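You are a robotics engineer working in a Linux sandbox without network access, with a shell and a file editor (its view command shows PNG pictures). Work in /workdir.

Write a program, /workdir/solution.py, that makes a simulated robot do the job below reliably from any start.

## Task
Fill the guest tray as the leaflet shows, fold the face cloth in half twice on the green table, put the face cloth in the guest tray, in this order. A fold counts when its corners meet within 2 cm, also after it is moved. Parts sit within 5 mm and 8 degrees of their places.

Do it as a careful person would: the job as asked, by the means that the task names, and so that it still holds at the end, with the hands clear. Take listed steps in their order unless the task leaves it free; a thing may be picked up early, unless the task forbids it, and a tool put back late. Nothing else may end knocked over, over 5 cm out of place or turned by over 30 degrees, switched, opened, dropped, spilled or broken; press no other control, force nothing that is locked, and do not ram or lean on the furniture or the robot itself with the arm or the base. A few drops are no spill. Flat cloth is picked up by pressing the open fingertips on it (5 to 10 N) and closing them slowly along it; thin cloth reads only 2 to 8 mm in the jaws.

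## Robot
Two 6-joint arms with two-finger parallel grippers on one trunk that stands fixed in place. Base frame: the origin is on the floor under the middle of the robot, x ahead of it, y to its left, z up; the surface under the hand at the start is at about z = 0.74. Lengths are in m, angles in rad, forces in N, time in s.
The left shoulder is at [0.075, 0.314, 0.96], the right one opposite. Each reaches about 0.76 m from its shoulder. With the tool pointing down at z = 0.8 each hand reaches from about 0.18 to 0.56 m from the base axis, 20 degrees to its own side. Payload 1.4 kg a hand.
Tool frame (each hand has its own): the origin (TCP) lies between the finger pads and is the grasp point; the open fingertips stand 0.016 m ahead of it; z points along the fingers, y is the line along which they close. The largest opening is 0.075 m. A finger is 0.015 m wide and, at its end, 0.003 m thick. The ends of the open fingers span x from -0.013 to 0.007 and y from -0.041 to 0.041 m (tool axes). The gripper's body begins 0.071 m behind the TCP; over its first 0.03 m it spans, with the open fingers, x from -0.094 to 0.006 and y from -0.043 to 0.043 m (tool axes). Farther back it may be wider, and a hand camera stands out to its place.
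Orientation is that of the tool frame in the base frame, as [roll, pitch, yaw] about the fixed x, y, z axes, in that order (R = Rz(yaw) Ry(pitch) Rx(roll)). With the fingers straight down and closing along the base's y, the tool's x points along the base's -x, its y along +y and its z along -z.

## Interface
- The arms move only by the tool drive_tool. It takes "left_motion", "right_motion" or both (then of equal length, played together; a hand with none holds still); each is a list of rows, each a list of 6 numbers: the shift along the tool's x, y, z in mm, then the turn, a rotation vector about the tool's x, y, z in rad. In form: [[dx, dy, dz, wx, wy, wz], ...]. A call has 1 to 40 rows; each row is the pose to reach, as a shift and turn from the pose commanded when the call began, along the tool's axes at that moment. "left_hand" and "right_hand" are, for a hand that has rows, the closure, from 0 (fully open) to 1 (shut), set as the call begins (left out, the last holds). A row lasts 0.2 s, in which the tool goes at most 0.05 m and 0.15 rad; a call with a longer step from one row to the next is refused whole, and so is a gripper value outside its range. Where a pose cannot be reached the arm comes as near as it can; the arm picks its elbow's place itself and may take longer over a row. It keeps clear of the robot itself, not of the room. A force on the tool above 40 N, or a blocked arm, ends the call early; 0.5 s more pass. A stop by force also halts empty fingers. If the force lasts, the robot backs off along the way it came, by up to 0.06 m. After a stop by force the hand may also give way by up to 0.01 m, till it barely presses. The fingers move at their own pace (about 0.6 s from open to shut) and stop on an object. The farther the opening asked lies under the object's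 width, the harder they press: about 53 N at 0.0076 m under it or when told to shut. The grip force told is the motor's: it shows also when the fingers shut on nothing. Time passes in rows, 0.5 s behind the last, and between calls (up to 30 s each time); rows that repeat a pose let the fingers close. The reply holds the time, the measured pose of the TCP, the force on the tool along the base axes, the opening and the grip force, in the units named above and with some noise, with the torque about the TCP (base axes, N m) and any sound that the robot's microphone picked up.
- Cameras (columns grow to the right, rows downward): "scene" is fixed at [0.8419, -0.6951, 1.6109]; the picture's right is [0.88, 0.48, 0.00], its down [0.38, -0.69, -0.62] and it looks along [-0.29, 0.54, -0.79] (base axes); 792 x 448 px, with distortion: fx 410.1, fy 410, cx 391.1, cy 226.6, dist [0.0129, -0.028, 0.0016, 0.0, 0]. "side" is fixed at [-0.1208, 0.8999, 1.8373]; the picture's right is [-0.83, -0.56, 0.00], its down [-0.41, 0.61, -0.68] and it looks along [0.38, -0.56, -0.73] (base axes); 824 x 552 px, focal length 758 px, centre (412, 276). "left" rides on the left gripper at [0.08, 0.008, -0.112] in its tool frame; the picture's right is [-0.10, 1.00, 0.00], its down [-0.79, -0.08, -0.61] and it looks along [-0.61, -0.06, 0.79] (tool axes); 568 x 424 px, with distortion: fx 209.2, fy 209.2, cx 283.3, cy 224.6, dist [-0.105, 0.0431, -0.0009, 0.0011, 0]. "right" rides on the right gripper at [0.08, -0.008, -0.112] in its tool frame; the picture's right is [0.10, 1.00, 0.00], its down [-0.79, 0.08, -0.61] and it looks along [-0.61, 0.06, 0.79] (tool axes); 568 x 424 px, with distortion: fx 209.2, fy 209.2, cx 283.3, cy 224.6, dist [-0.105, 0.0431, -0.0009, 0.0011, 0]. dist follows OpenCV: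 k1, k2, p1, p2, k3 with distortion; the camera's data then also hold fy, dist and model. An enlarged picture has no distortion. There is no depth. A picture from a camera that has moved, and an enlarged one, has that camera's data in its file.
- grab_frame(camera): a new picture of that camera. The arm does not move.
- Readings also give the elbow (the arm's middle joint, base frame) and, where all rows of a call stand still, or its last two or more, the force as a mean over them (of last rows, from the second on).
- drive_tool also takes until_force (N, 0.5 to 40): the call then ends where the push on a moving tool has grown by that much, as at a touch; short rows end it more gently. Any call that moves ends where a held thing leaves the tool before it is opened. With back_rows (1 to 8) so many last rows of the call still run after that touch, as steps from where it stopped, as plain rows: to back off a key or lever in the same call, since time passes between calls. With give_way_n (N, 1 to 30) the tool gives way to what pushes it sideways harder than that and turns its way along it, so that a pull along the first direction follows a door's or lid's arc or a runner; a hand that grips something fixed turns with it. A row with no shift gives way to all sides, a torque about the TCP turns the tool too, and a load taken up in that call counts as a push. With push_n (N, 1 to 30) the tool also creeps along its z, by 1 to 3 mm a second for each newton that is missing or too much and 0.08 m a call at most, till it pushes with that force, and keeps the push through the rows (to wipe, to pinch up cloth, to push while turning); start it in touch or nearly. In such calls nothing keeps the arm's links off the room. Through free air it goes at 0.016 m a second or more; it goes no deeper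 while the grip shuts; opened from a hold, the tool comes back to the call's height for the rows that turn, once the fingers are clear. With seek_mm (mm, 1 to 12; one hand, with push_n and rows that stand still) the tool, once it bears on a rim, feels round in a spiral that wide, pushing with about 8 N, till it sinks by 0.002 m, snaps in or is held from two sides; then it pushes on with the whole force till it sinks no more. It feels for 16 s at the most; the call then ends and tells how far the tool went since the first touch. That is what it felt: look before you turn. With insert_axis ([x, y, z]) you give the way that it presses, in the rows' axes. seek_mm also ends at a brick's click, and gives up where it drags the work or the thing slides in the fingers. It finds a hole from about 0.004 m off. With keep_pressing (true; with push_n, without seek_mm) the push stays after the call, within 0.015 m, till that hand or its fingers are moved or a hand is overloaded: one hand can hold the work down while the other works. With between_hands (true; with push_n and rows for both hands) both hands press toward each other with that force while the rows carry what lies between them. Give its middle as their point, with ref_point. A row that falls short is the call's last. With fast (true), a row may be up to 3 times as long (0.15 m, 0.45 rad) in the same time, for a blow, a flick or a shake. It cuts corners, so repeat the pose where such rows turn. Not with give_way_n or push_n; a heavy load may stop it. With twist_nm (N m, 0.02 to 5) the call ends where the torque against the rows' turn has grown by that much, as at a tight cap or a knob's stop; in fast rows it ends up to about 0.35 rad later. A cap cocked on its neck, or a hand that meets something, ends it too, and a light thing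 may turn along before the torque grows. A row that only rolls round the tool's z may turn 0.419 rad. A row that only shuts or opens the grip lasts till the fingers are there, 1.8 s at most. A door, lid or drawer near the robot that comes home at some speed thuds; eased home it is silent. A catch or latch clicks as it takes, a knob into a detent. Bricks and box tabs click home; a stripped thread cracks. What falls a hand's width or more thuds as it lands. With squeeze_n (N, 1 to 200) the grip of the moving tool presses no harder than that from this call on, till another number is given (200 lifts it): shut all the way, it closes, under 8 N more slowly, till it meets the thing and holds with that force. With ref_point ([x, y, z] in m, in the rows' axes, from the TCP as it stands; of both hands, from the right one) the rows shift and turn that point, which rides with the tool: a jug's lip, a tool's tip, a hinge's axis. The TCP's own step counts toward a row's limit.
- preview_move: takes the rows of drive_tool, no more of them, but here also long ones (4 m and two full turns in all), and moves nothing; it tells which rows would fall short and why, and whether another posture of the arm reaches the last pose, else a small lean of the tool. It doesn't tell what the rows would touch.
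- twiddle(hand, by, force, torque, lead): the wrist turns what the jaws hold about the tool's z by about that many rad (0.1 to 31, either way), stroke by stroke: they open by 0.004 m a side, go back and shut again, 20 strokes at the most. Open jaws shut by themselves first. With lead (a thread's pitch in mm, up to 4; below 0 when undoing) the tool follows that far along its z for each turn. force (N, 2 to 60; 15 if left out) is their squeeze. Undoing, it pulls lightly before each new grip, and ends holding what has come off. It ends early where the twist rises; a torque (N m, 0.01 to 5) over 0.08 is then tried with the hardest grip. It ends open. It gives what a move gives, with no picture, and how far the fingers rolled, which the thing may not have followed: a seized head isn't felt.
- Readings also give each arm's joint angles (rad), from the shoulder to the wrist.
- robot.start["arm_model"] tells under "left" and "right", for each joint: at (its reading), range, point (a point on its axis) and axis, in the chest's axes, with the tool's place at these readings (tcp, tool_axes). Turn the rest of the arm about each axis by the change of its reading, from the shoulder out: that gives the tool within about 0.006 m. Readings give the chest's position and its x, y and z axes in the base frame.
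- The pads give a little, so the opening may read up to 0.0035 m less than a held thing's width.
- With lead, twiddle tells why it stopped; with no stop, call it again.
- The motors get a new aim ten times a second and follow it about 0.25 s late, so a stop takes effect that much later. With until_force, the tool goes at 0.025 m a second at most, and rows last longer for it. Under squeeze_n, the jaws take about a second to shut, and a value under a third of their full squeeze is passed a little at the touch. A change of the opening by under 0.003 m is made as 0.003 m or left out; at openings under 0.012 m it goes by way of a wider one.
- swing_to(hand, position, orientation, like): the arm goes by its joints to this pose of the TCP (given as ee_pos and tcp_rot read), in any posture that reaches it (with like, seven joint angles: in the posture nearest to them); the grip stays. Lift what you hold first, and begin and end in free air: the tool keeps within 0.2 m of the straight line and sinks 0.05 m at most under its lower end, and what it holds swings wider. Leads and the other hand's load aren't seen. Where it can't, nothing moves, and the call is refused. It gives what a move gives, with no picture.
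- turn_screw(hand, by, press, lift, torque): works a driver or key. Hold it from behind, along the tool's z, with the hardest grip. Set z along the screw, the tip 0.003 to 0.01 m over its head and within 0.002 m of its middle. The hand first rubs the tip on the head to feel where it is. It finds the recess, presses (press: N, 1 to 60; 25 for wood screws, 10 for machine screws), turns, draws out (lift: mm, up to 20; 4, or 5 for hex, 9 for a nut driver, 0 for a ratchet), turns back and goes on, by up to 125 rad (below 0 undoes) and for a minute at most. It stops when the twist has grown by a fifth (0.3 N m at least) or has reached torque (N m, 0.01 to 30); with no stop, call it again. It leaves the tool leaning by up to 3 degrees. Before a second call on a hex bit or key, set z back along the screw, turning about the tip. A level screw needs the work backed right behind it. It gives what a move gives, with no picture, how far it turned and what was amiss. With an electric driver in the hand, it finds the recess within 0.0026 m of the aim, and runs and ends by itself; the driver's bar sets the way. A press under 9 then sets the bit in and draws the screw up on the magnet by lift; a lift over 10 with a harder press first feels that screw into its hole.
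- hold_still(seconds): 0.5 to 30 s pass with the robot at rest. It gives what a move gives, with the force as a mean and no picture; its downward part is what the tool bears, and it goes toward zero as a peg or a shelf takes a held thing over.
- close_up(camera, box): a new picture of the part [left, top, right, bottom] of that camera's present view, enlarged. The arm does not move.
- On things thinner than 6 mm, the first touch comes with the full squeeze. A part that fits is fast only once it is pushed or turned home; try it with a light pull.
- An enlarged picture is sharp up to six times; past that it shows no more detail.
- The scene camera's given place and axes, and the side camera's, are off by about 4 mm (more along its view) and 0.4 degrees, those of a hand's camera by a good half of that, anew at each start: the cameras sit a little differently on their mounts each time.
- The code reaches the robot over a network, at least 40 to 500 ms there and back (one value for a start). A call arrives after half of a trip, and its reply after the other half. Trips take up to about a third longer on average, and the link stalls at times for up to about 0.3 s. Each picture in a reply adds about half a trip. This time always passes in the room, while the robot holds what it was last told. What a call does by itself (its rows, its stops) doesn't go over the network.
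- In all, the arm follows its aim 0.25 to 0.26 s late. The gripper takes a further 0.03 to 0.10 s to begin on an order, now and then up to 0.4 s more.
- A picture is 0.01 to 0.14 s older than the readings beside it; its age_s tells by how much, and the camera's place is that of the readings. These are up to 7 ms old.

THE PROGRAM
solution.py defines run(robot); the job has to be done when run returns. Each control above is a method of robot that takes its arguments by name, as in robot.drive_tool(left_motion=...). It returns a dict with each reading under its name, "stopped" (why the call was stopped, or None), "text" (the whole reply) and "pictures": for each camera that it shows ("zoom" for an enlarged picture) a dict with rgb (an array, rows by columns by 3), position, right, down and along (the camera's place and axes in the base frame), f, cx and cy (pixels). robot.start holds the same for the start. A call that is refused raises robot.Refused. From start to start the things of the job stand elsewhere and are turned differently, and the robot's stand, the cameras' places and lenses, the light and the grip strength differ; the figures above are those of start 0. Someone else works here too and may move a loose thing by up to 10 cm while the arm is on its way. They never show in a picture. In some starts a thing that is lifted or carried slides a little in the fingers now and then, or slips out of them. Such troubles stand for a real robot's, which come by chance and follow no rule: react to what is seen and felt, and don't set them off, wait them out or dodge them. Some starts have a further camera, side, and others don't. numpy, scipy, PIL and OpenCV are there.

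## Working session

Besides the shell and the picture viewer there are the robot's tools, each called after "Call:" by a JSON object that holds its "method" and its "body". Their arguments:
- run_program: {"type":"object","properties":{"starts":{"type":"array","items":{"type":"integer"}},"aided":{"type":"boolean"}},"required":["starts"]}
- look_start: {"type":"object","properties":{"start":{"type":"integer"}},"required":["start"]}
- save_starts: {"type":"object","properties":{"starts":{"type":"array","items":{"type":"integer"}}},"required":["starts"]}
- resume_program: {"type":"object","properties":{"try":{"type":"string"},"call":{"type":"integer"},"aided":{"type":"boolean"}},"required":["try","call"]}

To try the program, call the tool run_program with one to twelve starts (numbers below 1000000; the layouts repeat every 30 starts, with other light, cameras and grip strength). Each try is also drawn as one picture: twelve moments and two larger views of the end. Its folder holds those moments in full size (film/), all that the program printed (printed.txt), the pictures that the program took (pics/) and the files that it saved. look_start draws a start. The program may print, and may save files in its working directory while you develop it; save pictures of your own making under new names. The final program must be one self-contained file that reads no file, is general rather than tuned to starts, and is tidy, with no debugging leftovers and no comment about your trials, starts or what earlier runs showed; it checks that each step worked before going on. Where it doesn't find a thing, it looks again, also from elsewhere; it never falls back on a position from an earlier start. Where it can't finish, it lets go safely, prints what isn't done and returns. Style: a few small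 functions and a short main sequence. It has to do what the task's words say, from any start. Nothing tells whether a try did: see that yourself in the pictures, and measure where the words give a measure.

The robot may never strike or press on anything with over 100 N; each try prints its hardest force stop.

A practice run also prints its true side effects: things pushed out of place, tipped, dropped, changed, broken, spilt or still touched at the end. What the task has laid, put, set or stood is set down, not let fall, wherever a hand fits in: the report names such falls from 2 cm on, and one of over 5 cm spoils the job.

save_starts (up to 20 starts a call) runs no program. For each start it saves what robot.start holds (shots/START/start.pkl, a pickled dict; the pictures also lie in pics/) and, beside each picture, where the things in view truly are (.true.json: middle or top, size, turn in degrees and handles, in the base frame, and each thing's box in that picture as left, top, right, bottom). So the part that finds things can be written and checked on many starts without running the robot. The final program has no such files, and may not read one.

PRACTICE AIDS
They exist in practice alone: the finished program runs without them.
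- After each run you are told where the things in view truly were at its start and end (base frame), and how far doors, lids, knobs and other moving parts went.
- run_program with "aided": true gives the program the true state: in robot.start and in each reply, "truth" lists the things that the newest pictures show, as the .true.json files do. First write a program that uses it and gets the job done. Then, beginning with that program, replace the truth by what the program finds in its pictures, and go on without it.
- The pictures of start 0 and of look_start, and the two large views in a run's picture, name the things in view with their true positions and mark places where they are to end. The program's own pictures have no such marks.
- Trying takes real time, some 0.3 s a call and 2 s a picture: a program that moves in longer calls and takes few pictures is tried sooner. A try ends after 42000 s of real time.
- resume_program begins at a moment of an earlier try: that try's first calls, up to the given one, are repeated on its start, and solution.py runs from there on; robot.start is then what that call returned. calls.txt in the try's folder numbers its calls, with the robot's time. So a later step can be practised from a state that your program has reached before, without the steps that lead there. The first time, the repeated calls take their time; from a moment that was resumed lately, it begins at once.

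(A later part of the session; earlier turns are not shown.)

```bash
cd /workdir && cat src/fold.py && cat exp/v3.py exp/m3.py && cat m3.sh
```

```text
# --------------------------------------------------------- folding the cloth

LAY_DOUBLE = np.array([(-0.04, 0.32), (-0.04, 0.31), (-0.04, 0.3), (0, 0.28), (0.06, 0.26), (0.12, 0.228), (0.175, 0.18),
                       (0.205, 0.135), (0.13, 0.125), (0.08, 0.085), (0.065, 0.06), (0.03, 0.012)])
CARRY_HEIGHT = 0.21
TUNE = dict(strip=0.0185, drag=0.005, grab=0.06, w2=0.45,
            tilts=(0.19, 0.24, 0.33, 0.5, 0.6), lay=((0.075, 0.21, -0.3), (0.075, 0.12, -0.3), (0.055, 0.08, -0.3), (0.025, 0.045, -0.25), (0, 0.022, -0.2)))


def lay_lower_half(scene, ways, place):
    """Lay down the lower half of the hanging cloth, anew if its hem is tucked under; gives its two corners."""
    for attempt in range(3):
        carry(scene, {arm: (way[13:5:-3] if attempt else way[:5]) + way[5:-1] + [way[-2]] * 2 for arm, way in ways.items()})
        with contextlib.suppress(Trouble):
            corners = [sight_corner(scene, arm, place + [0.02, side * SIDE / 2], [0, -side], [1, 0], 0.003, 0.75)
                       for arm, side in zip(scene.rig.arms, (1, -1))]
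            if abs(np.linalg.norm(corners[1] - corners[0]) - SIDE + 0.003) < 0.012:
                return corners
        log("RELAY")
    raise Trouble("the lower half of the cloth does not lie flat")


def fold_first(scene, square):
    """Lift the flat cloth by its near corners, lay its far half down, and bring the corners on to the other two."""
    rig, ends, place = scene.rig, square[[3, 0]], work_place(scene, 0.175)
    edge = unit(ends[1] - ends[0])
    plan = plan_laying(scene, ends, place, [LAY_DOUBLE] * 2)
    if not plan:
        raise Trouble("the cloth is out of reach")
    poses, shifts, ways = plan
    hover(scene, poses, NIP_GAP)
    errors = [sight_corner(scene, arm, end, SIDES[arm.side] * edge, leftwards(edge), 0.005) - end for arm, end in zip(rig.arms, ends)]
    if np.abs(errors).max() > 0.02:
        raise Trouble("the cloth is not where it was")
    held = nip(scene, {arm: shifted(poses[arm], 0.7 * error) for arm, error in zip(rig.arms, errors)}, shifts)
    ends = ends + 0.7 * np.array(errors)
    corners = lay_lower_half(scene, ways, place)
    along = unit(corners[1] - corners[0])
    swerve, goals = turn(2, angle_of(along) - angle_of(ends[1] - ends[0])), {}
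    for arm, corner, end in zip(rig.arms, corners, ends):
        # The upper layer is laid a little askew: it will run ahead on the inside of the second fold.
        log("lower", arm.side, corner)
        corner = corner + 0.01 * along
        goals[arm] = tips_at(corner + swerve[:2, :2] @ (held[arm] - end), 0, swerve @ poses[arm][1])
        log("goal", arm.side, end, held[arm], corner, tips(goals[arm]))
    set_down(scene, goals, leftwards(along), 0.01)


def scoop(scene, arm, poses, gaps):
    """Pinch up both layers of an edge: the hand tilts as it closes, so that the outer finger stays on the table."""
    hover(scene, {arm: poses[0]}, gaps[0])
    confirm_outline(scene, arm)
    sunk = touch_down(scene, {arm: poses[0]}, 8)[arm][0][2] - poses[0][0][2]
    for pose, gap in zip(poses[1:], gaps[1:]):
        with contextlib.suppress(Slip):
            scene.rig.play({arm: [pressing(arm, lifted(pose, sunk), 8 if gap else 6)] * 3}, {arm: gap}, NIP_SQUEEZE)
        log("scoop", arm.gap * 1000, (tips(arm.pose()) - tips(pose)) * 1000, DEV["last"][arm.side + "_wrist_force"])


def fold_second(scene, strip, left, right):
    """Turn the left end of the strip over on to its right end, in an arc that keeps it taut, and sweep its edge open."""
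    (arm, watcher), gaps = scene.rig.arms, (0.062, 0.042, 0.022, 0.0)
    along = unit(strip[:2].mean(0) - strip[2:].mean(0))
    across = leftwards(along)
    held, end = left + 0.079 * across + 0.0325 * along, right + 0.072 * across - 0.038 * along
    stages = [(held - along * max(gap, 0.01) / 2, 0, -tilt) for gap, tilt in zip(gaps, (0.07, 0.1, 0.195, 0.3))]
    stages += [(held + (end - held) * (1 - np.cos(angle)) / 2, 0.012 + 0.021 * angle / np.pi + 0.09 * np.sin(angle),
                np.interp(angle, (0.3, 2), (-0.3, 0.6))) for angle in np.linspace(0.1, np.pi, 15)]
    stages += [(end + 0.055 * along, 0.033, 0.35), (end + 0.055 * along, 0.1, 0.2)]
    way = tilted_way(stages, along, 1, 0.35)
    if not is_free(scene, {arm: way[:4] + [within_reach(arm, pose) for pose in way[4:]]}):
        raise Trouble("the cloth is out of reach")
    make_way(scene, watcher)
    travel(scene, watcher, watcher.solve(*reaching(watcher, strip[0] + [0.04, -0.34], 0.24, 1.0)), 1e-4)
    log("flip", *[np.linalg.norm(within_reach(arm, way[i])[1] - way[i][1]) * 0.707 for i in (4, -3, -2)])
    corner = sight_corner(scene, watcher, strip[0], across, -along, 0.006)
    scoop(scene, arm, way, gaps)
    carry(scene, {arm: [within_reach(arm, pose) for pose in way[4:-9]]}, 0.12)
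    slide = sight_corner(scene, watcher, strip[0], across, -along, 0.006) - corner
    log("slide2", slide)
    way = [within_reach(arm, shifted(pose, slide)) for pose in way[-9:]]
    carry(scene, {arm: way[:-2] + [way[-3]] * 2}, 0.12)
    scene.rig.settle(arm, way[-3][0], 0.003, weights=(1, 1, 0.3), rounds=2)
    dev_zoom(scene, "held")
    scene.rig.grip({arm: 0.04})
    scene.rig.follow({arm: way[-2:]}, 0.08)
    return slide


def folded_to(scene, depth, height):
    """The corners of the folded cloth, which has to be half as wide as the flat one, and so deep."""
    outline = see_cloth(scene, height)
    corners = quadrangle(outline)
    log("folded", corners, side_lengths(corners), shortfalls(outline, corners))
    if np.abs(side_lengths(corners) - [SIDE / 2, depth] * 2).max() > 0.025 or shortfalls(outline, corners).max() > 0.025:
        raise Trouble("the fold is not neat")
    return corners


def fold_twice(scene):
    """Spread the cloth and fold it, looking at the corners after the first fold; gives the packet's corners."""
    square = spread(scene)
    log("FLAT", dev_cloth())
    fold_first(scene, square)
    dev_parked_zoom(scene, "FOLD1")
    strip = folded_to(scene, SIDE, 0.006)
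    ends = []
    for index, count in ((3, 2), (0, 1)):
        DEV["note"] = "C1" if index else "C0"
        ends.append(layer_corners(scene, strip, index, 0.008))
        if len(ends[-1]) < count or span_of(ends[-1]) > TUNE["strip"]:
            raise Trouble("the corners of the first fold do not meet")
    fold_second(scene, strip, *map(middle_of, ends))
    dev_parked_zoom(scene, "FOLD2")
    return folded_to(scene, SIDE / 2, 0.012)


def tilted_way(stages, along, side, lean):
    """The tool's poses for stages of spot, height and tilt, with the fingers closing along a direction."""
    across = leftwards(along)
    return [tips_at(spot, height, spin(at_level(across, 0.0) * tilt) @ hand_axes(angle_of(side * across), lean))
            for spot, height, tilt in stages]


def ways_into_bay(scene, arm, pose, side, lean):
    """The rating and the poses of each way to lay the cloth, which hangs from its open edge, into the bay."""
    middle = scene.tray.world([*Tray.bay, 0])[:2]
    for quarter in np.arange(4) * np.pi / 2:
        along = turn(2, scene.tray.place.value[2] + quarter)[:2, 0]
        end = middle + (TUNE["grab"] - SIDE / 4 - TUNE["drag"]) * along
        way = [tips_at(tips(pose) + 0.03 * unit(pose[1][:, 1] * [side, side, 0]) * -1, height, pose[1]) for height in (0.09, CARRY_HEIGHT)]
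        way += tilted_way([(end + back * along, height, tilt) for back, height, tilt in TUNE["lay"]], along, side, lean)
        with contextlib.suppress(Trouble):
            way[:4] = [within_reach(arm, high) for high in way[:4]]
            if ease(arm, way[-1]) is not None and is_free(scene, {arm: [pose, *way]}):
                yield ease(arm, way[-1]) + 0.2 * way[-1][1][:, 1] @ pose[1][:, 1] - 0.2 * np.sin(quarter), way, along


def put_in_bay(scene, packet):
    """Pinch the open edge of the folded cloth and lay it in the tray's bay."""
    arm, gaps = scene.rig.right, (OPENING, 0.058, 0.042, 0.028, 0.0)
    make_way(scene, arm)
    along = unit(packet[2:].mean(0) - packet[:2].mean(0))
    held = [1 - TUNE["w2"], TUNE["w2"]] @ packet[:2] + TUNE["grab"] * along
    stages = [(held - along * max(gap, 0.018) * np.cos(tilt) / 2, 0.007, -tilt) for gap, tilt in zip(gaps, TUNE["tilts"])]
    options = []
    for side, lean in itertools.product((1, -1), (0.05, -0.2, 0.28, -0.42, 0.5)):
        poses = tilted_way(stages, along, side, lean)
        if is_free(scene, {arm: [lifted(poses[0], HOVER), *poses]}):
            options += [(rating - lean ** 2, poses, side, lean) for rating, _, _ in ways_into_bay(scene, arm, poses[-1], side, lean)]
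    if not options:
        raise Trouble("the cloth is out of reach")
    _, poses, side, lean = max(options, key=first)
    log("grab", side, lean)
    scoop(scene, arm, poses, gaps)
    dev_zoom(scene, "held")
    pose = poses[-1]
    for _ in range(3):
        _, way, along = max(ways_into_bay(scene, arm, pose, side, lean), key=first, default=[None] * 3)
        if not way:
            raise Trouble("the bay is out of reach")
        carry(scene, {arm: way[:3]}, 0.1)
        dev_zoom(scene, "carried", 0.15)
        before = scene.tray.world(Tray.corners)
        scene.find_tray_again([scene.overview(), scene.rig.look(arm)])
        if np.abs(scene.tray.world(Tray.corners) - before).max() < 0.008:
            break
    carry(scene, {arm: way[3:] + way[-1:]}, 0.07)
    dev_zoom(scene, "held")
    for gap in (0.035, 0.055, OPENING):
        scene.rig.follow({arm: [shifted(way[-1], -along * (gap - 0.015) / 2)] * 2}, gaps={arm: gap})
    lift_off(scene, [arm])
    log("bay", along, scene.tray.place.value)
    return unit(leftwards(along) - along)


def take_from_bay(scene):
    """Bring the cloth from the bay back to the work place, high over the parts."""
    arm, middle = scene.rig.right, scene.outline.mean(0)
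    options = [option for across in ring(1, 8)[:4] for option in footings(scene, arm, middle, across, OPENING)]
    if not options:
        raise Trouble("the cloth is out of reach")
    pose = lifted(max(options, key=first)[1], Tray.floor + 0.008)
    make_way(scene, arm)
    hover(scene, {arm: pose}, OPENING)
    nip(scene, {arm: pose}, {arm: np.zeros(2)}, 14)
    carry(scene, {arm: [reaching(arm, middle, height, heading_of(arm, pose)) for height in (0.1, 0.25, 0.38)]})
    dev_zoom(scene, "carried", 0.2)
    let_go(scene)
EDGE=((.075,.21,-.3),(.075,.12,-.3),(.055,.08,-.3),(.025,.045,-.25),(0,.022,-.2))
EDGE2=((.085,.21,-.55),(.085,.13,-.55),(.06,.085,-.55),(.03,.048,-.55),(0,.022,-.55))
DIAG=((.11,.21,-.5),(.11,.16,-.5),(.085,.11,-.5),(.045,.055,-.5),(0,.022,-.45))
VARS=dict(V1=('right',[.55,.45,0,0],.06,EDGE),V1t=('right',[.3,.7,0,0],.06,EDGE2),V2=('left',[0,0,.5,.5],.05,EDGE2),V4=('right',[0,1,0,0],.07,DIAG),V7=('right',[0,0,0,1],.07,DIAG),V9=('left',[0,0,.75,.25],.05,DIAG))
def plan_variant(scene,Q,name):
    side,w,grab,lay=VARS[name]; arm=getattr(scene.rig,side); gaps=(OPENING,.058,.042,.028,0.); edge=w@Q
    along=unit(Q.mean(0)-(np.array(w)>0)@Q/np.count_nonzero(w)); held=edge+grab*along-(.008*along if np.count_nonzero(w)==1 else 0)
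    stages=[(held-along*max(g,.018)*np.cos(t)/2,.007,-t) for g,t in zip(gaps,TUNE['tilts'])]
    swerve=turn(2,np.pi/2-angle_of(Q[2:].mean(0)-Q[:2].mean(0)))[:2,:2]; along2=swerve@along; end=work_place(scene)+[.11,-.04]+swerve@(held-Q.mean(0))-.009*along2
    opts=[]
    for s,lean in itertools.product((1,-1),(.05,-.2,.28,-.42,.5)):
        poses=tilted_way(stages,along,s,lean)
        way=[tips_at(tips(poses[-1])[:2]+.03*along,h,poses[-1][1]) for h in (.09,.21)]+tilted_way([(end+b*along2,h,t) for b,h,t in lay],along2,s,lean)
        with contextlib.suppress(Trouble):
            way[:4]=[within_reach(arm,p) for p in way[:4]]
            if is_free(scene,{arm:[lifted(poses[0],HOVER),*poses,*way]}): opts.append(((ease(arm,way[-1]) or -3)-lean**2,poses,way,s,lean))
    return opts and (arm,gaps,along2,*max(opts,key=first)[1:])
def variant(scene,Q,name):
    plan=plan_variant(scene,Q,name)
    if not plan: return log('NOPLAN',name,DEV.get('why'))
    arm,gaps,along,poses,way,s,lean=plan; log('VAR',name,s,lean,Q,dev_cloth())
    scoop(scene,arm,poses,gaps); carry(scene,{arm:way[:3]},.1); log('HANG',arm.gap,dev_cloth())
    carry(scene,{arm:way[3:]+way[-1:]},.07); dev_zoom(scene,'held',.14)
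    for gap in (.035,.055,OPENING): scene.rig.follow({arm:[shifted(way[-1],-along*(gap-.015)/2)]*2},gaps={arm:gap})
    lift_off(scene,[arm]); dev_parked_zoom(scene,name); return True
def true_span(): return span_of(np.array(true_things()['cloth']['own_corners']))
def series(scene,rng,k):
    Q=fold_twice(scene); dev_save(scene,f'packet{k}.pkl')
    for name in [*rng.permutation(PAR['who']),*rng.permutation(PAR['who'])]:
        if true_span()>.036 or time.time()-DEV['t0']>(PAR['limit']+22)*60: break
        if not variant(scene,Q,name): continue
        Q=quadrangle(see_cloth(scene,.012)); log('AFTER',Q)
        if name=='V1' and true_span()<.036:
            way=unit(Q[0]-Q[3]); smooth_out(scene,Q[0]-.09*way+.035*unit(Q[1]-Q[0]),way); dev_parked_zoom(scene,'IRON'); Q=quadrangle(see_cloth(scene,.012))
        if np.abs(side_lengths(Q)-.152).max()>.03: break
def run(robot):
    rig=Rig(Spy(robot)); rng=np.random.default_rng(int(abs(rig.lenses['scene'].position[0])*1e5)+PAR.get('seed',0)); scene=None
    try:
        table,tray,leaflet,shots=survey(rig)
        scene=Scene(rig,table,tray,leaflet)
        for s in shots: s.screen=leaflet
        take_stock(scene,[scene.overview(),shots[2],shots[4],shots[9],shots[11],shots[17]])
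        fill_tray(scene); TUNE['strip']=.027
        for k in range(20):
            if time.time()-DEV['t0']>PAR['limit']*60: break
            guarded(scene,series,rng,k)
        make_way(scene)
    except Exception:
        log(traceback.format_exc()); print(traceback.format_exc()[-200:])
    finally:
        DEV['shots']=[s for s in DEV['shots'] if str(s['note'] if isinstance(s,dict) else getattr(s,'note',''))[:1] in('V','h','I','F','s','c')]
        dump(scene and dict(table=scene.table.place.value,tray=scene.tray.place.value,leaflet=scene.leaflet.place.value))
#!/bin/bash
cd /workdir; echo "PAR=dict($1)" > /tmp/par.py; ./mk.sh /tmp/par.py exp/cyc.py exp/v3.py exp/m3.py
```

```bash
cd /workdir && cat src/rig.py
```

```text
# ----------------------------------------------------------------- the robot

OPENING = 0.075
TIP = 0.016
BACKLASH = np.array([2.5, 0.5, 0.3, 0.5, 2.0, 1.2]) / 1000


class Trouble(Exception):
    """A step did not work."""


class Slip(Trouble):
    """What was between the fingers has left them."""


class Unknown:
    """Numbers that are fitted to pictures, with a Gaussian prior."""

    def __init__(self, value, spread):
        self.value = np.array(value, float)
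        self.prior = self.value.copy()
        self.spread = np.broadcast_to(spread, self.value.shape)


def spin(vector):
    return cv2.Rodrigues(np.array(vector, float))[0]


def ring(radius, count=48):
    angles = np.arange(count) * 2 * np.pi / count
    return radius * np.c_[np.cos(angles), np.sin(angles)]


def block(low, high, step=0.015):
    """Points that fill a box."""
    spans = [np.linspace(a, b, int(np.ceil(abs(b - a) / step)) + 1) for a, b in zip(low, high)]
    return np.stack(np.meshgrid(*spans, indexing="ij"), -1).reshape(-1, len(spans))


def rod(a, b, radius):
    """Points on a cylinder from a to b."""
    across = np.linalg.svd(np.subtract(b, a)[None])[2][1:]
    return (np.linspace(a, b, 5)[:, None] + ring(radius, 8) @ across).reshape(-1, 3)


def plate(*sections):
    """Points on a finger from its sections (z, least x, inner y, outer y)."""
    cuts = np.concatenate([np.linspace(a, b, 4) for a, b in zip(sections, sections[1:])])
    return np.concatenate([block((x, inner, z), (0.006, outer, z)) for z, x, inner, outer in cuts])


FINGER = [plate((TIP, -0.005, 0, 0.003), (-0.012, -0.031, 0.001, 0.007)),
          plate((-0.012, -0.031, 0.001, 0.007), (-0.037, -0.054, 0.002, 0.016)),
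          plate((-0.037, -0.054, 0.002, 0.016), (-0.053, -0.096, 0.004, 0.022), (-0.085, -0.096, 0.005, 0.029))]
HAND = [block((-0.096, -0.046, -0.102), (0.006, 0.046, -0.066), 0.025),
        rod((-0.044, 0, -0.1), (-0.044, 0, -0.17), 0.032),
        block((-0.02, -0.014, -0.13), (0.08, 0.014, -0.118), 0.03),
        block((-0.012, -0.018, -0.012), (0.012, 0.018, 0.012)) @ turn(1, 0.66) + [0.0875, 0, -0.123]]


def hand_solids(position, axes, gap):
    """The fingers, the gripper's body and, last, its camera, as convex clouds of points."""
    fingers = [(piece + [0, gap / 2, 0]) * [1, s, 1] for piece in FINGER for s in (1, -1)]
    return [points @ axes.T + position for points in fingers + HAND]


HULL = np.concatenate(hand_solids(0, np.eye(3), 0.05))
HULL = HULL[ConvexHull(HULL).vertices]
TRUNK = [block((-0.08, -0.42, 0.81), (0.13, 0.42, 0.88), 0.08), rod((0, 0, 0.88), (0, 0, 1.7), 0.04)]


class Arm:
    """An arm's readings, its command, and the calibration that gives its true pose."""

    def __init__(self, side, start):
        self.side = side
        self.base = np.array([BASE_X, SIDES[side] * BASE_Y, SHOULDER_Z])
        self.limits = np.delete(start["arm_model"][side]["range"], 2, 0) + [0.03, -0.03]
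        self.limits[2, 0] = FOREARM_BEND + 0.12
        self.offsets = Unknown([0, 0.012, 0, 0, 0, 0], [0.015, 0.015, 0.015, 0.07, 0.03, 0.05])
        self.stand = Unknown([0, 0, 0, 0, -0.015], [0.015, 0.005, 0.005, 0.01, 0.01])
        self.mount = Unknown(np.zeros(6), [0.003] * 3 + [0.004] * 3)
        self.way, self.trim = np.ones(6), np.zeros(6)
        self.read(start)
        self.goal = self.q.copy()
        self.sent = self.parked = self.parked_bulk = self.load = self.hold = None

    def read(self, reply):
        self.reading = np.delete(reply[self.side + "_joint angles"], 2)
        self.q = self.reading - BACKLASH * self.way
        self.gap = reply[self.side + "_finger_gap"]

    def bend(self, q):
        """How far the joints truly are from their readings."""
        pitch = q[1] + q[2] + q[3]
        return self.offsets.value + [0, 0, 0, 0.012 * np.sin(pitch), 0.0075 * (q[4] - np.pi / 2) * np.cos(pitch), 0]

    def pose(self, q=None):
        """True TCP position and tool axes."""
        q = self.q if q is None else q
        position, axes = forward(self.side, q + self.bend(q))
        tilt = spin([*self.stand.value[3:], 0])
        return tilt @ (position - self.base) + self.base + self.stand.value[:3], tilt @ axes

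    def aim(self):
        return self.pose(self.goal)

    def solve(self, position, axes, margin=0.0):
        """Joint readings that put the tool truly at the pose, or None."""
        tilt = spin([*self.stand.value[3:], 0])
        q = inverse(self.side, (position - self.base - self.stand.value[:3]) @ tilt + self.base, tilt.T @ axes)
        if q is not None:
            q = q - self.bend(q - self.bend(q))
            if np.all(q > self.limits[:, 0] + margin) and np.all(q < self.limits[:, 1] - margin):
                return q
        return None

    def bearing(self, point):
        return np.arctan2(point[1] - self.base[1], point[0] - self.base[0])

    def distance(self, point):
        return np.hypot(point[1] - self.base[1], point[0] - self.base[0])

    def solids(self, q=None, gap=None):
        """The links and the hand as convex clouds of points."""
        q = self.q if q is None else q
        out = turn(2, -SIDES[self.side] * q[0])[:, 0]
        pitches = np.cumsum(q[1:4]) - [0, FOREARM_BEND, 0]
        links = np.outer(np.sin(pitches), out) + np.outer(np.cos(pitches), UP)
        shoulder = self.base + SHOULDER_OUT * out
        elbow, wrist, knuckle = shoulder + np.cumsum(links * [[UPPER_ARM], [FOREARM], [WRIST]], 0)
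        over, ahead = (np.sin(a) * UP - np.cos(a) * out for a in pitches[1:])
        return [rod(shoulder - 0.05 * links[0], elbow + 0.05 * links[0], 0.05),
                rod(elbow + 0.03 * over - 0.04 * links[1], wrist + 0.035 * links[1], 0.055),
                rod(knuckle - 0.04 * ahead, knuckle + 0.1 * ahead, 0.043),
                *hand_solids(*self.pose(q), self.gap if gap is None else gap)]

    def leeway(self, q):
        """How much nearer to its trunk the robot would let the hand come."""
        position, axes = forward(self.side, q)
        return box_distance(HULL @ axes.T + position, *TRUNK[0][[0, -1]]).min() - 0.036

    def bulk(self, q):
        return cKDTree(np.concatenate(self.solids(q)))

    def lead(self):
        """What the command must be ahead of the goal for the joints to overcome their friction."""
        reach = self.distance(forward(self.side, self.goal)[0])
        up = np.array([5.5, 7 + 32 * reach, 15, 14.5, 13.5, 13]) / 1000
        down = np.array([5.5, max(75 * reach - 4.5, 12), 21, 15.5, 14, 13]) / 1000
        return np.where(self.way > 0, up, -down) + self.way * BACKLASH + self.trim

    def command(self, goal):
        """Take the next goal; the joint command that brings the arm there."""
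        step = goal - self.goal
        back = step * self.way < -0.0005
        self.way[back] *= -1
        self.trim[back] = 0
        self.goal = goal.copy()
        return goal + self.lead()

    def nudge(self, step):
        """Aim the resting joints a small step on, with the lead that they were found to need."""
        back, on = step * self.way < 0, step * self.way > 0
        self.trim += self.goal - self.q
        self.trim[on] = (np.maximum(self.trim * self.way, -0.003) * self.way)[on]
        self.way[back] *= -1
        self.trim[back] = -0.002 * self.way[back]
        self.goal = self.q + step


class Rig:
    """Moves the arms along joint paths, and takes pictures."""

    def __init__(self, robot):
        self.robot = robot
        self.arms = self.left, self.right = [Arm(side, robot.start) for side in SIDES]
        self.scene_error = Unknown(np.zeros(6), [0.004, 0.004, 0.008] + [0.007] * 3)
        self.tints, self.screen = {}, None
        self.lenses = {camera: View(robot.start["pictures"][camera]) for camera in ("scene", *SIDES)}
        for arm in self.arms:
            position, axes = forward(arm.side, np.delete(robot.start["arm_model"][arm.side]["at"], 2))
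            lens = self.lenses[arm.side]
            arm.eye = (lens.position - position) @ axes, axes.T @ lens.axes
            self.take_over(arm)

    def read(self, reply):
        for arm in self.arms:
            arm.read(reply)
        return reply

    def take_over(self, arm):
        """Command the pose where the arm is, so that the commanded pose is known."""
        arm.sent = forward(arm.side, arm.reading)
        try:
            self.read(self.robot.swing_to(hand=arm.side, position=arm.sent[0].tolist(),
                                          orientation=Rotation.from_matrix(arm.sent[1]).as_euler("xyz").tolist(),
                                          like=np.insert(arm.reading, 2, 0).tolist()))
        except self.robot.Refused as why:
            log("take_over refused", why)
        arm.goal, arm.trim = arm.q.copy(), np.zeros(6)

    def play(self, paths, gaps=None, squeeze=None):
        """Run equally long joint paths, and set the finger gaps as they begin."""
        poses = {arm: [arm.sent] + [forward(arm.side, arm.command(q)) for q in path] for arm, path in paths.items()}
        poses = spaced(poses, 0.048, 0.145)
        for first in range(0, len(next(iter(poses.values()))), 40):
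            call = {arm.side + "_hand": float(np.clip(1 - gap / OPENING, 0, 1)) for arm, gap in (gaps or {}).items()}
            call.update({"squeeze_n": squeeze} if squeeze else {})
            for arm in paths:
                origin, axes = arm.sent
                batch = poses[arm][first:first + 40]
                call[arm.side + "_motion"] = [
                    np.r_[(p - origin) @ axes * 1000, Rotation.from_matrix(axes.T @ r).as_rotvec()].tolist()
                    for p, r in batch]
                arm.sent = batch[-1]
            reply = self.read(self.robot.drive_tool(**call))
            misses = [float(miss) for miss in re.findall(r"short by ([\d.]+) m", reply["text"])]
            if reply["stopped"] or misses:
                log("STOPPED", reply["stopped"], [t for t in reply["text"].split("\n") if "short" in t])
                for arm in self.arms:
                    self.take_over(arm)
                if "left the tool" in str(reply["stopped"]):
                    raise Slip("the load has slipped")
                if reply["stopped"] or max(misses) > 0.012:
                    raise Trouble("the move was cut short")
                return

    def follow(self, waypoints, speed=0.15, **grip):
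        """Move tools in straight lines through equally many true poses."""
        poses = spaced({arm: [arm.aim(), *way] for arm, way in waypoints.items()}, speed / 5, min(speed, 0.11))
        paths = {arm: [arm.solve(*pose) for pose in way] for arm, way in poses.items()}
        if any(q is None for path in paths.values() for q in path):
            raise Trouble("a pose is out of reach")
        self.play(paths, **grip)

    def swing(self, goals, **grip):
        """Move arms evenly by their joints."""
        count = 1 + int(max(np.abs(q - arm.goal).max() for arm, q in goals.items()) / 0.1)
        self.play({arm: np.linspace(arm.goal, q, count + 1)[1:] for arm, q in goals.items()}, **grip)

    def grip(self, gaps, squeeze=None, rows=3):
        self.play({arm: [arm.goal] * rows for arm in gaps}, gaps, squeeze)

    def rest(self, seconds=0.5):
        self.read(self.robot.hold_still(seconds=seconds))

    def settle(self, arm, position, within, joints=range(5), weights=(1, 1, 1), rounds=3):
        """Work off what friction has left between the TCP and a position, with as few joints as will do."""
        for _ in range(rounds):
            miss = (position - arm.pose()[0]) * weights
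            log("miss", miss * 1000)
            if np.linalg.norm(miss) < within:
                break
            if np.abs(arm.goal - arm.q).max() > 0.025:
                self.follow({arm: [(arm.aim()[0] + 0.8 * miss, arm.aim()[1])] * 3})
                continue
            levers = jacobian(arm.side, arm.q)[:3] * np.c_[list(weights)]
            options = []
            for chosen in map(list, itertools.chain(*[itertools.combinations(joints, count) for count in (1, 2, 3)])):
                step = np.zeros(6)
                step[chosen] = np.clip(np.linalg.lstsq(levers[:, chosen], miss, rcond=0.05)[0], -0.04, 0.04)
                cost = np.sum((miss - levers @ step) ** 2) + np.sum((0.002 * levers[:, chosen]) ** 2) + 0.03 ** 2 * step @ step
                options.append((cost, step))
            step = min(options, key=lambda option: option[0])[1]
            before, way = arm.q.copy(), arm.way.copy()
            arm.nudge(step)
            self.play({arm: [arm.goal] * 3})
            log("nudge", (step * 1000).round(1), ((arm.q - before) * 1000).round(1), way * arm.way, (arm.trim * arm.way * 1000).round(1))

    def other(self, arm):
        return self.left if arm is self.right else self.right

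    def clearance(self, arm, points, neighbour=None):
        """Distance from points of one arm to the trunk, its own base and the other arm, parked unless given."""
        return np.minimum.reduce([box_distance(points, *TRUNK[0][[0, -1]]) - 0.012,
                                  box_distance(points - arm.base, (0, 0, -0.1), (0, 0, 0)) - 0.085,
                                  (neighbour or self.other(arm).parked_bulk).query(points, distance_upper_bound=0.07)[0] - 0.025])

    def look(self, arm=None, around=None):
        """A picture from a hand's camera or the scene camera, enlarged to show the given points."""
        camera = arm.side if arm else "scene"
        lens = self.lenses[camera]
        box = None
        if around is not None:
            pixels = lens.project(around, eye_pose(arm, arm.q) if arm else None)
            middle, half = (pixels.max(0) + pixels.min(0)) / 2, np.ptp(pixels, axis=0) / 2
            half = lens.size * max(*(half / lens.size), 1 / 12)
            if half[0] < 0.45 * lens.size[0]:
                middle = np.clip(middle, half, lens.size - half)
                box = np.r_[middle - half, middle + half].round().astype(int).tolist()
        if box:
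            picture = self.robot.close_up(camera=camera, box=box)["pictures"]["zoom"]
        else:
            picture = self.robot.grab_frame(camera=camera)["pictures"][camera]
        return Shot(picture, self, arm)


def spaced(poses, step, angle):
    """Poses after the first, with more in between, so that no tool goes farther than step or turns more than angle."""
    result = {arm: [] for arm in poses}
    for i in range(len(next(iter(poses.values()))) - 1):
        legs = {arm: (way[i + 1][0] - way[i][0], Rotation.from_matrix(way[i + 1][1] @ way[i][1].T).as_rotvec())
                for arm, way in poses.items()}
        count = 1 + int(max(max(np.linalg.norm(d) / step, np.linalg.norm(w) / angle) for d, w in legs.values()))
        for arm, (d, w) in legs.items():
            position, axes = poses[arm][i]
            result[arm] += [(position + d * t, spin(w * t) @ axes) for t in np.arange(1, count + 1) / count]
    return result


def nudged(position, axes, error):
    return position + axes @ error[:3], axes @ spin(error[3:])


def eye_pose(arm, q):
    position, axes = arm.pose(q)
    return nudged(position + axes @ arm.eye[0], axes @ arm.eye[1], arm.mount.value)


class Shot(View):
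    """A picture whose camera pose follows the calibration, with what the robot hides marked."""

    def __init__(self, picture, rig, arm):
        super().__init__(picture)
        self.arm, self.q = arm, arm.q.copy() if arm else None
        self.given, self.screen = (self.position, self.axes), rig.screen
        self.error = Unknown(np.zeros(6), [0.0007] * 3 + [0.0025] * 3) if arm else rig.scene_error
        self.unknowns = [self.error] + ([arm.offsets, arm.stand, arm.mount] if arm else [])
        self.position, self.axes = self.pose()
        self.smooth = cv2.GaussianBlur(self.rgb.astype(np.float32), (0, 0), 0.8)
        self.hidden = np.zeros(self.rgb.shape[:2], np.uint8)
        for solid in TRUNK + [s for other in rig.arms for s in (other.solids()[3:-2] if other is arm else other.solids())]:
            self.hide(solid)
        self.tint = rig.tints[arm] = table_tint(self, rig.tints.get(arm))
        keep(self)

    def pose(self):
        return nudged(*(eye_pose(self.arm, self.q) if self.arm else self.given), self.error.value)

    def hide(self, solid, margin=0.001):
        solid = solid[(solid - self.position) @ self.axes[:, 2] > 0.02]
        if len(solid) > 2:
            hull = cv2.convexHull(np.clip(self.project(solid), -2e4, 2e4).astype(np.int32))
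            cv2.fillConvexPoly(self.hidden, hull, 255)
            cv2.polylines(self.hidden, [hull], True, 255, int(3 + 2 * margin * self.scale(solid).mean()))

    def open(self, pixels):
        """Which pixels lie in the picture and are not hidden."""
        return self.inside(pixels, 2) & (sample(self.hidden, pixels) == 0)

    def sees(self, points):
        """Which points are hidden neither by the robot nor by the leaflet."""
        ways = self.position - points
        ways = ways * np.minimum(1, 0.27 / np.maximum(ways[..., 2:], 1e-3))
        blocked = [self.screen.clearance(points + share * ways) < 0.01 for share in np.linspace(0.05, 1, 12)]
        return self.open(self.project(points)) & ~np.any(blocked, 0)

    def colours(self, pixels=None):
        """Colours relative to the table's."""
        return chroma(self.smooth if pixels is None else sample(self.smooth, pixels)) - self.tint

    def painted(self, paint):
        """How well each pixel suits a colour."""
        return paint(self.colours()).astype(np.float32)
```

```bash
cd /workdir && cat src/stow.py
```

```text
# ----------------------------------------------------------- filling the tray

HOVER, SQUEEZE = 0.06, 14
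LEANS = (0.05, -0.1, 0.2, -0.25, 0.35, 0.5, -0.45, 0.62, 0.72, 0.8, 0.86, 0.92)


def lifted(pose, height):
    return pose[0] + height * UP, pose[1]


def hold_at(part, lean):
    """The tool's pose in the part's frame for a grip with this lean."""
    axes, height = hand_axes(0, lean), min(part.grip + 0.07 * (lean - 0.9) * (0.9 < lean < 1.1), part.height - 0.005)
    return height * UP - axes @ [-0.002, 0, TIP - (part.bite if part.stands() else 0.45 * part.radius)], axes


def lean_of(hold):
    return np.arctan2(hold[1][0, 2], -hold[1][2, 2])


def jaws(part, spare):
    return min(2 * (part.radius + spare), OPENING)


def ease(arm, pose, margin=0.03):
    """How comfortably an arm reaches a pose and the air above it (0 at best), or None."""
    postures = [arm.solve(*lifted(pose, height), margin) for height in (-0.005, HOVER)]
    if any(q is None for q in postures):
        return None
    spare = np.minimum(postures - arm.limits[:, 0], arm.limits[:, 1] - postures).min(0)
    return -np.sum(ramp(spare, np.array([0.2, 0.2, 0.6, 0.2, 0.3, 0.3]), 0) ** 2) - 0.02 * postures[0][5] ** 2


def crowding(scene, arm, pose, part, gap, leeway=0.0):
    """How close a hand comes to other things on its way down to a pose; infinite if it meets them."""
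    room = np.min([scene.room(arm, arm.solve(*lifted(pose, height)), gap, part)[:, :3] for height in (0.006, 0.03, HOVER)], 0)
    room[0, 2] -= 0.006
    return np.sum(ramp(room, 0.015, 0) ** 2) if room.min() > -leeway else np.inf


def best_approach(scene, arm, part, hold, origin, gap, posture=np.eye(3)):
    """The rating and the tool's pose of the best heading for a hold on a part at origin."""
    turns = [posture @ turn(2, angle) for angle in np.radians(np.arange(0, 360, 10))]
    poses = [(origin + axes @ hold[0], axes @ hold[1]) for axes in turns]
    rated = sorted([(e, pose) for pose in poses if (e := ease(arm, pose)) is not None], key=first, reverse=True)
    best = -np.inf, None
    for rating, pose in rated:
        if rating > best[0]:
            best = max(best, (rating - crowding(scene, arm, pose, part, gap), pose), key=first)
    return best


def release_point(scene, part):
    """The lowest that a part's foot goes into its seat with the fingertips still over the rim."""
    seat, depth = scene.seat(part)
    return seat + max(depth + 0.009 - part.grip, 0) * UP


def seating(scene, arm, part, hold):
    """The best approach to the part's seat, for a hand that is upright enough to see into it and leaves the foot free."""
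    if not -0.35 < lean_of(hold) < 0.6 or tips(hold)[2] < 0.55 * (part.grip - part.bite):
        return -np.inf, None
    return best_approach(scene, arm, part, hold, release_point(scene, part), jaws(part, 0.005))


def seatings(scene, part):
    """The rating of each arm and lean that can seat the part."""
    ratings = {(arm, lean): seating(scene, arm, part, hold_at(part, lean))[0] - 4 * (lean - 0.05) ** 2
               for arm in scene.rig.arms for lean in LEANS}
    return {key: rating for key, rating in ratings.items() if rating > -np.inf}


def plan_pick(scene, part):
    """The arm and the tool's pose to pick a part, if possible so that it can go straight to its seat."""
    onward = seatings(scene, part)
    by_relay = max(onward.values(), default=0) - 1.0
    options = []
    leans = LEANS + (-0.62, -0.75) + ((0.98, 1.04) if part.stands() else (1.57, -1.57, 1.9))
    for arm, lean in itertools.product(scene.rig.arms, leans):
        rating, pose = best_approach(scene, arm, part, hold_at(part, lean), part.pose()[0], jaws(part, 0.009), part.pose()[1])
        options.append((rating - lean ** 2 + max(onward.get((arm, lean), by_relay), by_relay), arm, pose))
    rating, arm, pose = max(options, key=first)
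    log("pick", part.name, arm.side, rating, by_relay)
    return arm, pose


def plan_relay(scene, arm, part):
    """The tool's pose to stand a held part where it can be taken anew for its seat, or to lay it so that it can be righted."""
    onward, postures, extent = seatings(scene, part), STANDING, part.radius
    if abs(lean_of(arm.hold)) > 1.15:
        onward, postures, extent = {(arm, 0.92): 0, (arm, -0.75): 0}, LYING[5:14:2], part.height / 2
    taker, gap = max(onward, key=onward.get)[0] if onward else scene.rig.right, jaws(part, 0.009)
    spots = scene.spots(0.02, 0.04)
    free = np.min(scene.clearances(spots + 0.01 * UP, part)[1:], 0) - extent
    free[scene.tray.covers(spots)] = 0
    inset = np.min(Table.size / 2 - np.abs(scene.table.local(spots)[:, :2]), 1)
    merit = -3 * ramp(free, 0.05, 0) ** 2 - 100 * (free < 0.015) - 3 * ramp(inset, 0.11, 0.03) ** 2
    for reacher in (arm, taker):
        merit -= ((np.linalg.norm((spots - reacher.base)[:, :2], axis=1) - 0.38) / 0.15) ** 4
    options = []
    for (spot, score), axes in itertools.product(peaks(spots, merit, 10, 0.04), postures):
        origin = scene.resting(part, spot, axes)
        rating, pose = best_approach(scene, arm, part, arm.hold, origin, gap, axes)
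        if pose and score > -100:
            ways = [best_approach(scene, a, part, hold_at(part, lean), origin, gap, axes)[0] + onward[a, lean]
                    for a, lean in onward if a is taker]
            options.append((rating + max(ways + [-20]) + 0.5 * score, pose))
    if not options:
        raise Trouble(f"there is no room to put down the {part.name}")
    log("relay", max(options, key=first)[0], max(options, key=first)[1][0])
    return max(options, key=first)[1]


def hold_of(part, tool):
    """The tool's pose in the frame of a part that its jaws have centred."""
    origin, axes = part.pose()
    pinched, axis = (part.world(part.grip * UP) - tool[0]) @ tool[1] * [1, 0, 1], unit(axes[:, 2] @ tool[1] * [1, 0, 1])
    frame = np.array([np.cross([0, 1, 0], axis), [0, 1, 0], axis])
    return frame @ (part.grip * axis - pinched), frame


def holding(arm):
    """Whether the jaws still stand at the width of their load."""
    if arm.load and not -0.006 < arm.gap - 2 * arm.load.radius < 0.004:
        arm.load = None
    return arm.load is not None


def close_look(scene, arm, *points):
    return scene.rig.look(arm, np.concatenate([point + block([-0.04] * 3, [0.04] * 3, 1) for point in points]))


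def sight_part(part, shot):
    """Measure a loose part in a close shot, setting out from all round where it should be; gives the share found."""
    (origin, axes), best = part.pose(), (-1, None)
    for shift in [np.zeros(3), 0.007 * UP, *at_level(ring(0.011, 6), 0.0), -0.007 * UP]:
        if best[0] < 0.8:
            part.put(origin + shift, axes, (0.01, 0.01, 0.005, *leeway_to_turn(axes, 0.1)))
            best = max(best, (fit_part(part, [shot], 0.005), part.pose()), key=first)
    part.put(*best[1])
    return best[0]


def pick(scene, arm, part, pose):
    """Look at a part from just above it, grip it and lift it."""
    rig, gap, planned = scene.rig, jaws(part, 0.009), part.world(part.grip * UP)
    travel(scene, arm, arm.solve(*lifted(pose, HOVER)), gap)
    shot = close_look(scene, arm, *(part.middle() + at_level(ring(0.012, 6), 0.0)))
    share = sight_part(part, shot)
    pose = pose[0] + part.world(part.grip * UP) - planned, pose[1]
    log("close", part.name, share, (part.world(part.grip * UP) - planned) * 1000, "true", dev_true(part))
    if share < 0.55:
        part.frame = None
        scene.locate(part, [shot], STANDING + LYING)
        raise Trouble(f"the {part.name} is not as it was")
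    if ease(arm, pose, 0) is None or crowding(scene, arm, lifted(pose, 0.003), part, gap, 0.002) == np.inf:
        raise Trouble(f"there is no room at the {part.name}")
    rig.follow({arm: [lifted(pose, 0.6 * HOVER), lifted(pose, 0.006), lifted(pose, 0.002), pose, pose]}, 0.07)
    rig.settle(arm, pose[0], 0.0025, weights=(1, 1, 1 if part.stands() else 0.25))
    rig.grip({arm: 0.0}, SQUEEZE, 6)
    arm.load, arm.hold = part, hold_of(part, arm.pose())
    log("gripped", arm.gap, arm.hold[0])
    if holding(arm):
        rig.follow({arm: [lifted(pose, 0.01), lifted(pose, HOVER)]}, 0.08)
    if not holding(arm):
        raise Trouble(f"the {part.name} is not in the fingers")


def tell_top_from_foot(scene, part):
    """Take that end of a lying part of one colour for its top which shows more detail: a stamp or a wick."""
    shots = list(shots_around(scene, part.middle(), leftwards(part.pose()[1][:, 2])))
    scene.locate(part, shots, LYING)
    (origin, axes), face = part.pose(), np.concatenate([ring(radius) for radius in np.linspace(0, 0.65 * part.radius, 15)])
    shots.sort(key=lambda shot: shot.position @ axes[:, 2])
    foot, top = [np.abs(sample(cv2.Laplacian(np.sqrt(shot.smooth), -1), shot.project(part.world(at_level(face, height))))).std()
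                 for shot, height in ((shots[0], 0.0), (shots[-1], part.height))]
    log("ends", foot, top, axes[:, 2], [unit(shot.position - part.middle()) @ axes[:, 2] for shot in shots])
    if foot > top:
        part.put(origin + part.height * axes[:, 2], turn(2, np.pi) @ axes)


def inspect_load(arm, shot, doubt):
    """Measure how a part sits in the fingers."""
    part = arm.load
    share = measure(part, shot, carried(arm.pose(), arm.hold), doubt)
    log("load", part.name, share, part.place.value * 1000, "true", dev_true(part))
    if share > 0.45:
        arm.hold = hold_of(part, arm.pose())
    else:
        part.put(*carried(arm.pose(), arm.hold))


def upright_at(arm, foot, tool=None):
    """The tool's pose that has the load upright with its foot at a point."""
    position, axes = tool or arm.pose()
    origin, frame = arm.load.pose()
    righting = spin(np.cross(frame[:, 2], UP))
    return foot + righting @ (position - origin), righting @ axes


def unhand(scene, arm, spare):
    part, arm.load = arm.load, None
    scene.rig.grip({arm: jaws(part, spare)})
    scene.rig.follow({arm: [lifted(arm.aim(), 0.01), lifted(arm.aim(), HOVER)]}, 0.07)


def put_down(scene, arm, pose):
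    """Set the load on the table."""
    rig, part, (foot, axes) = scene.rig, arm.load, carried(pose, arm.hold)
    travel(scene, arm, arm.solve(*lifted(pose, HOVER)))
    inspect_load(arm, close_look(scene, arm, arm.pose()[0]), 0.002)
    if part.stands():
        pose = upright_at(arm, foot)
    rig.follow({arm: [lifted(pose, height) for height in (0.03, 0.008, 0.004, 0.001, -0.002, -0.003)]}, 0.07)
    log("stood", (arm.pose()[0] - pose[0]) * 1000)
    part.put(foot, axes)
    unhand(scene, arm, 0.011)


def sight_seat(scene, arm, doubt):
    """Measure the load and its seat in one picture; the tool's pose that has the foot level with the seat's rim."""
    part = arm.load
    shot = close_look(scene, arm, arm.pose()[0], *(scene.seat(part)[0] + at_level(ring(0.035, 6), 0.0)))
    inspect_load(arm, shot, doubt)
    shot.hide(part.world(part.corners))
    before = shot.pose()
    if not scene.follow_tray([shot]):
        raise Trouble("the tray is not where it was")
    if part.name == "soap":
        log("dish", fit_part(scene.parts[0], [shot], 0.002), scene.parts[0].place.value * 1000)
    seat, depth = scene.seat(part)
    after = shot.pose()
    return upright_at(arm, before[0] + before[1] @ after[1].T @ (seat + depth * UP - after[0]))


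def insert(scene, arm, pose):
    """Lower the load into its seat; where it catches on the rim, rub a squat part round, and else try a little aside."""
    rig, part = scene.rig, arm.load
    travel(scene, arm, arm.solve(*lifted(pose, HOVER)))
    rim = sight_seat(scene, arm, 0.002)
    if not seating(scene, arm, part, arm.hold)[1]:
        raise Trouble(f"the {part.name} is badly held")
    sink = scene.seat(part)[0][2] + scene.seat(part)[1] - release_point(scene, part)[2] + 0.002
    enough = max(0.004, sink - 0.0065)
    for aside in at_level([[0, 0], [0, 0], *-ring(0.0014, 4)], 0.0):
        rig.follow({arm: [lifted(rim, height) for height in (0.02, 0.012, 0.008, 0.007, 0.007, 0.007)]}, 0.06)
        rim = sight_seat(scene, arm, 0.001)
        foot = rim[0] - rim[1] @ arm.pose()[1].T @ (arm.pose()[0] - part.pose()[0]) + aside
        rig.settle(arm, arm.pose()[0] + 0.9 * (foot - part.pose()[0]), 0.0006, (3, 4), (1, 1, 0))
        above, height = arm.aim(), arm.aim()[0][2] - rim[0][2]
        log("above", (arm.pose()[0] - rim[0]) * 1000, "true offset", dev_offset(scene, part))
        rig.follow({arm: [lifted(above, -height - sink)] * 2}, 0.015)
        log("sunk", (arm.pose()[0] - rim[0]) * 1000, "true offset", dev_offset(scene, part))
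        if rim[0][2] - arm.pose()[0][2] < enough and part.height < 3 * part.radius:
            turns = np.linspace(0, 1, 30)
            circles = at_level(np.resize(ring(0.004, 10), (30, 2)) * (0.3 + 0.7 * turns[:, None]), -height - sink)
            rig.follow({arm: [(above[0] + offset, above[1]) for offset in [*circles, circles[0] * UP]]})
            log("rubbed", (arm.pose()[0] - rim[0]) * 1000, "true offset", dev_offset(scene, part))
        if rim[0][2] - arm.pose()[0][2] > enough:
            part.put(scene.seat(part)[0], np.eye(3))
            return unhand(scene, arm, 0.005)
    raise Trouble(f"the {part.name} does not go into its place")


def is_seated(scene, arm, part):
    """Look whether a part sits level in its seat; if it does not seem to, look again from either side."""
    position, axes = arm.aim()
    pivot = scene.seat(part)[0]
    for angle, least in ((0, 0.5), (0.5, 0.6), (-0.5, 0.6)):
        q = arm.solve(pivot + turn(2, angle) @ (position - pivot), turn(2, angle) @ axes)
        if angle and (q is None or scene.room(arm, q).min() < 0.003):
            continue
        travel(scene, arm, q if angle else arm.goal)
        shot = close_look(scene, arm, *(part.middle() + at_level(ring(0.03, 6), 0.0)))
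        scene.follow_tray([shot])
        seat, depth = scene.seat(part)
        share = measure(part, shot, (seat, np.eye(3)), 0.002, depth)
        log("seated", part.name, share, part.place.value * 1000, "true offset", dev_offset(scene, part))
        if share > least and np.linalg.norm(part.place.value[:3]) < 0.0048 and np.linalg.norm(part.place.value[3:]) < 0.11:
            return True
    return False


def back_off(scene):
    """After a trouble: let empty fingers open, and raise the hands off the table."""
    scene.rig.rest()
    for arm in scene.rig.arms:
        low = TABLE_Z + 0.09 - arm.aim()[0][2]
        if not holding(arm) and low > 0:
            scene.rig.grip({arm: arm.gap + 0.014})
        if low > 0 and arm.solve(*lifted(arm.aim(), low)) is not None:
            scene.rig.follow({arm: [lifted(arm.aim(), low)]}, 0.07)


def take_stock(scene, shots):
    """Find the tray, the cloth and the loose parts; if need be from all lookouts, and also lying on their sides."""
    found, missing = scene.find_tray_again(shots), scene.update(shots, STANDING)
    if missing or not found:
        shots = look_round(scene, range(len(LOOKOUTS)))
        found, missing = scene.find_tray_again(shots), scene.update(shots, STANDING + LYING)
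    log("stock", found, [part.name for part in missing])
    for part in missing:
        part.frame = None
    if not found:
        raise Trouble("the tray is not found")


def move_on(scene, part):
    """Take a part one step on: into its seat, or to where the hand for that can take it."""
    arm = next((arm for arm in scene.rig.arms if arm.load), None)
    if not arm:
        if not part.frame:
            raise Trouble(f"the {part.name} is not found")
        if part.head is part.foot and not part.stands():
            tell_top_from_foot(scene, part)
        arm, pose = plan_pick(scene, part)
        if not pose:
            raise Trouble(f"the {part.name} is out of reach")
        make_way(scene, arm)
        pick(scene, arm, part, pose)
    pose = seating(scene, arm, part, arm.hold)[1]
    if not pose:
        return put_down(scene, arm, plan_relay(scene, arm, part))
    insert(scene, arm, pose)
    part.stowed = is_seated(scene, arm, part)
    if not part.stowed:
        raise Trouble(f"the {part.name} does not sit in its place")


def stow(scene, part):
    """Put a part in its place, looking round anew after each trouble."""
    troubles = []
    for _ in range(12):
        try:
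            move_on(scene, part)
        except Trouble as trouble:
            log("TROUBLE", trouble)
            troubles.append(trouble)
            back_off(scene)
            take_stock(scene, look_round(scene))
        if part.stowed:
            return
        if len(troubles) > 5:
            raise troubles[-1]
    raise Trouble(f"the {part.name} does not get to its place")


def fill_tray(scene):
    """Put the parts in their places; those that were there already are looked at once more."""
    for part in scene.parts:
        if part.stowed and part.name != "dish":
            ratings = seatings(scene, part)
            arm, lean = max(ratings, key=ratings.get)
            make_way(scene, arm)
            travel(scene, arm, arm.solve(*lifted(seating(scene, arm, part, hold_at(part, lean))[1], HOVER)), OPENING)
            part.stowed = is_seated(scene, arm, part)
        if not part.stowed:
            stow(scene, part)
    make_way(scene)
```

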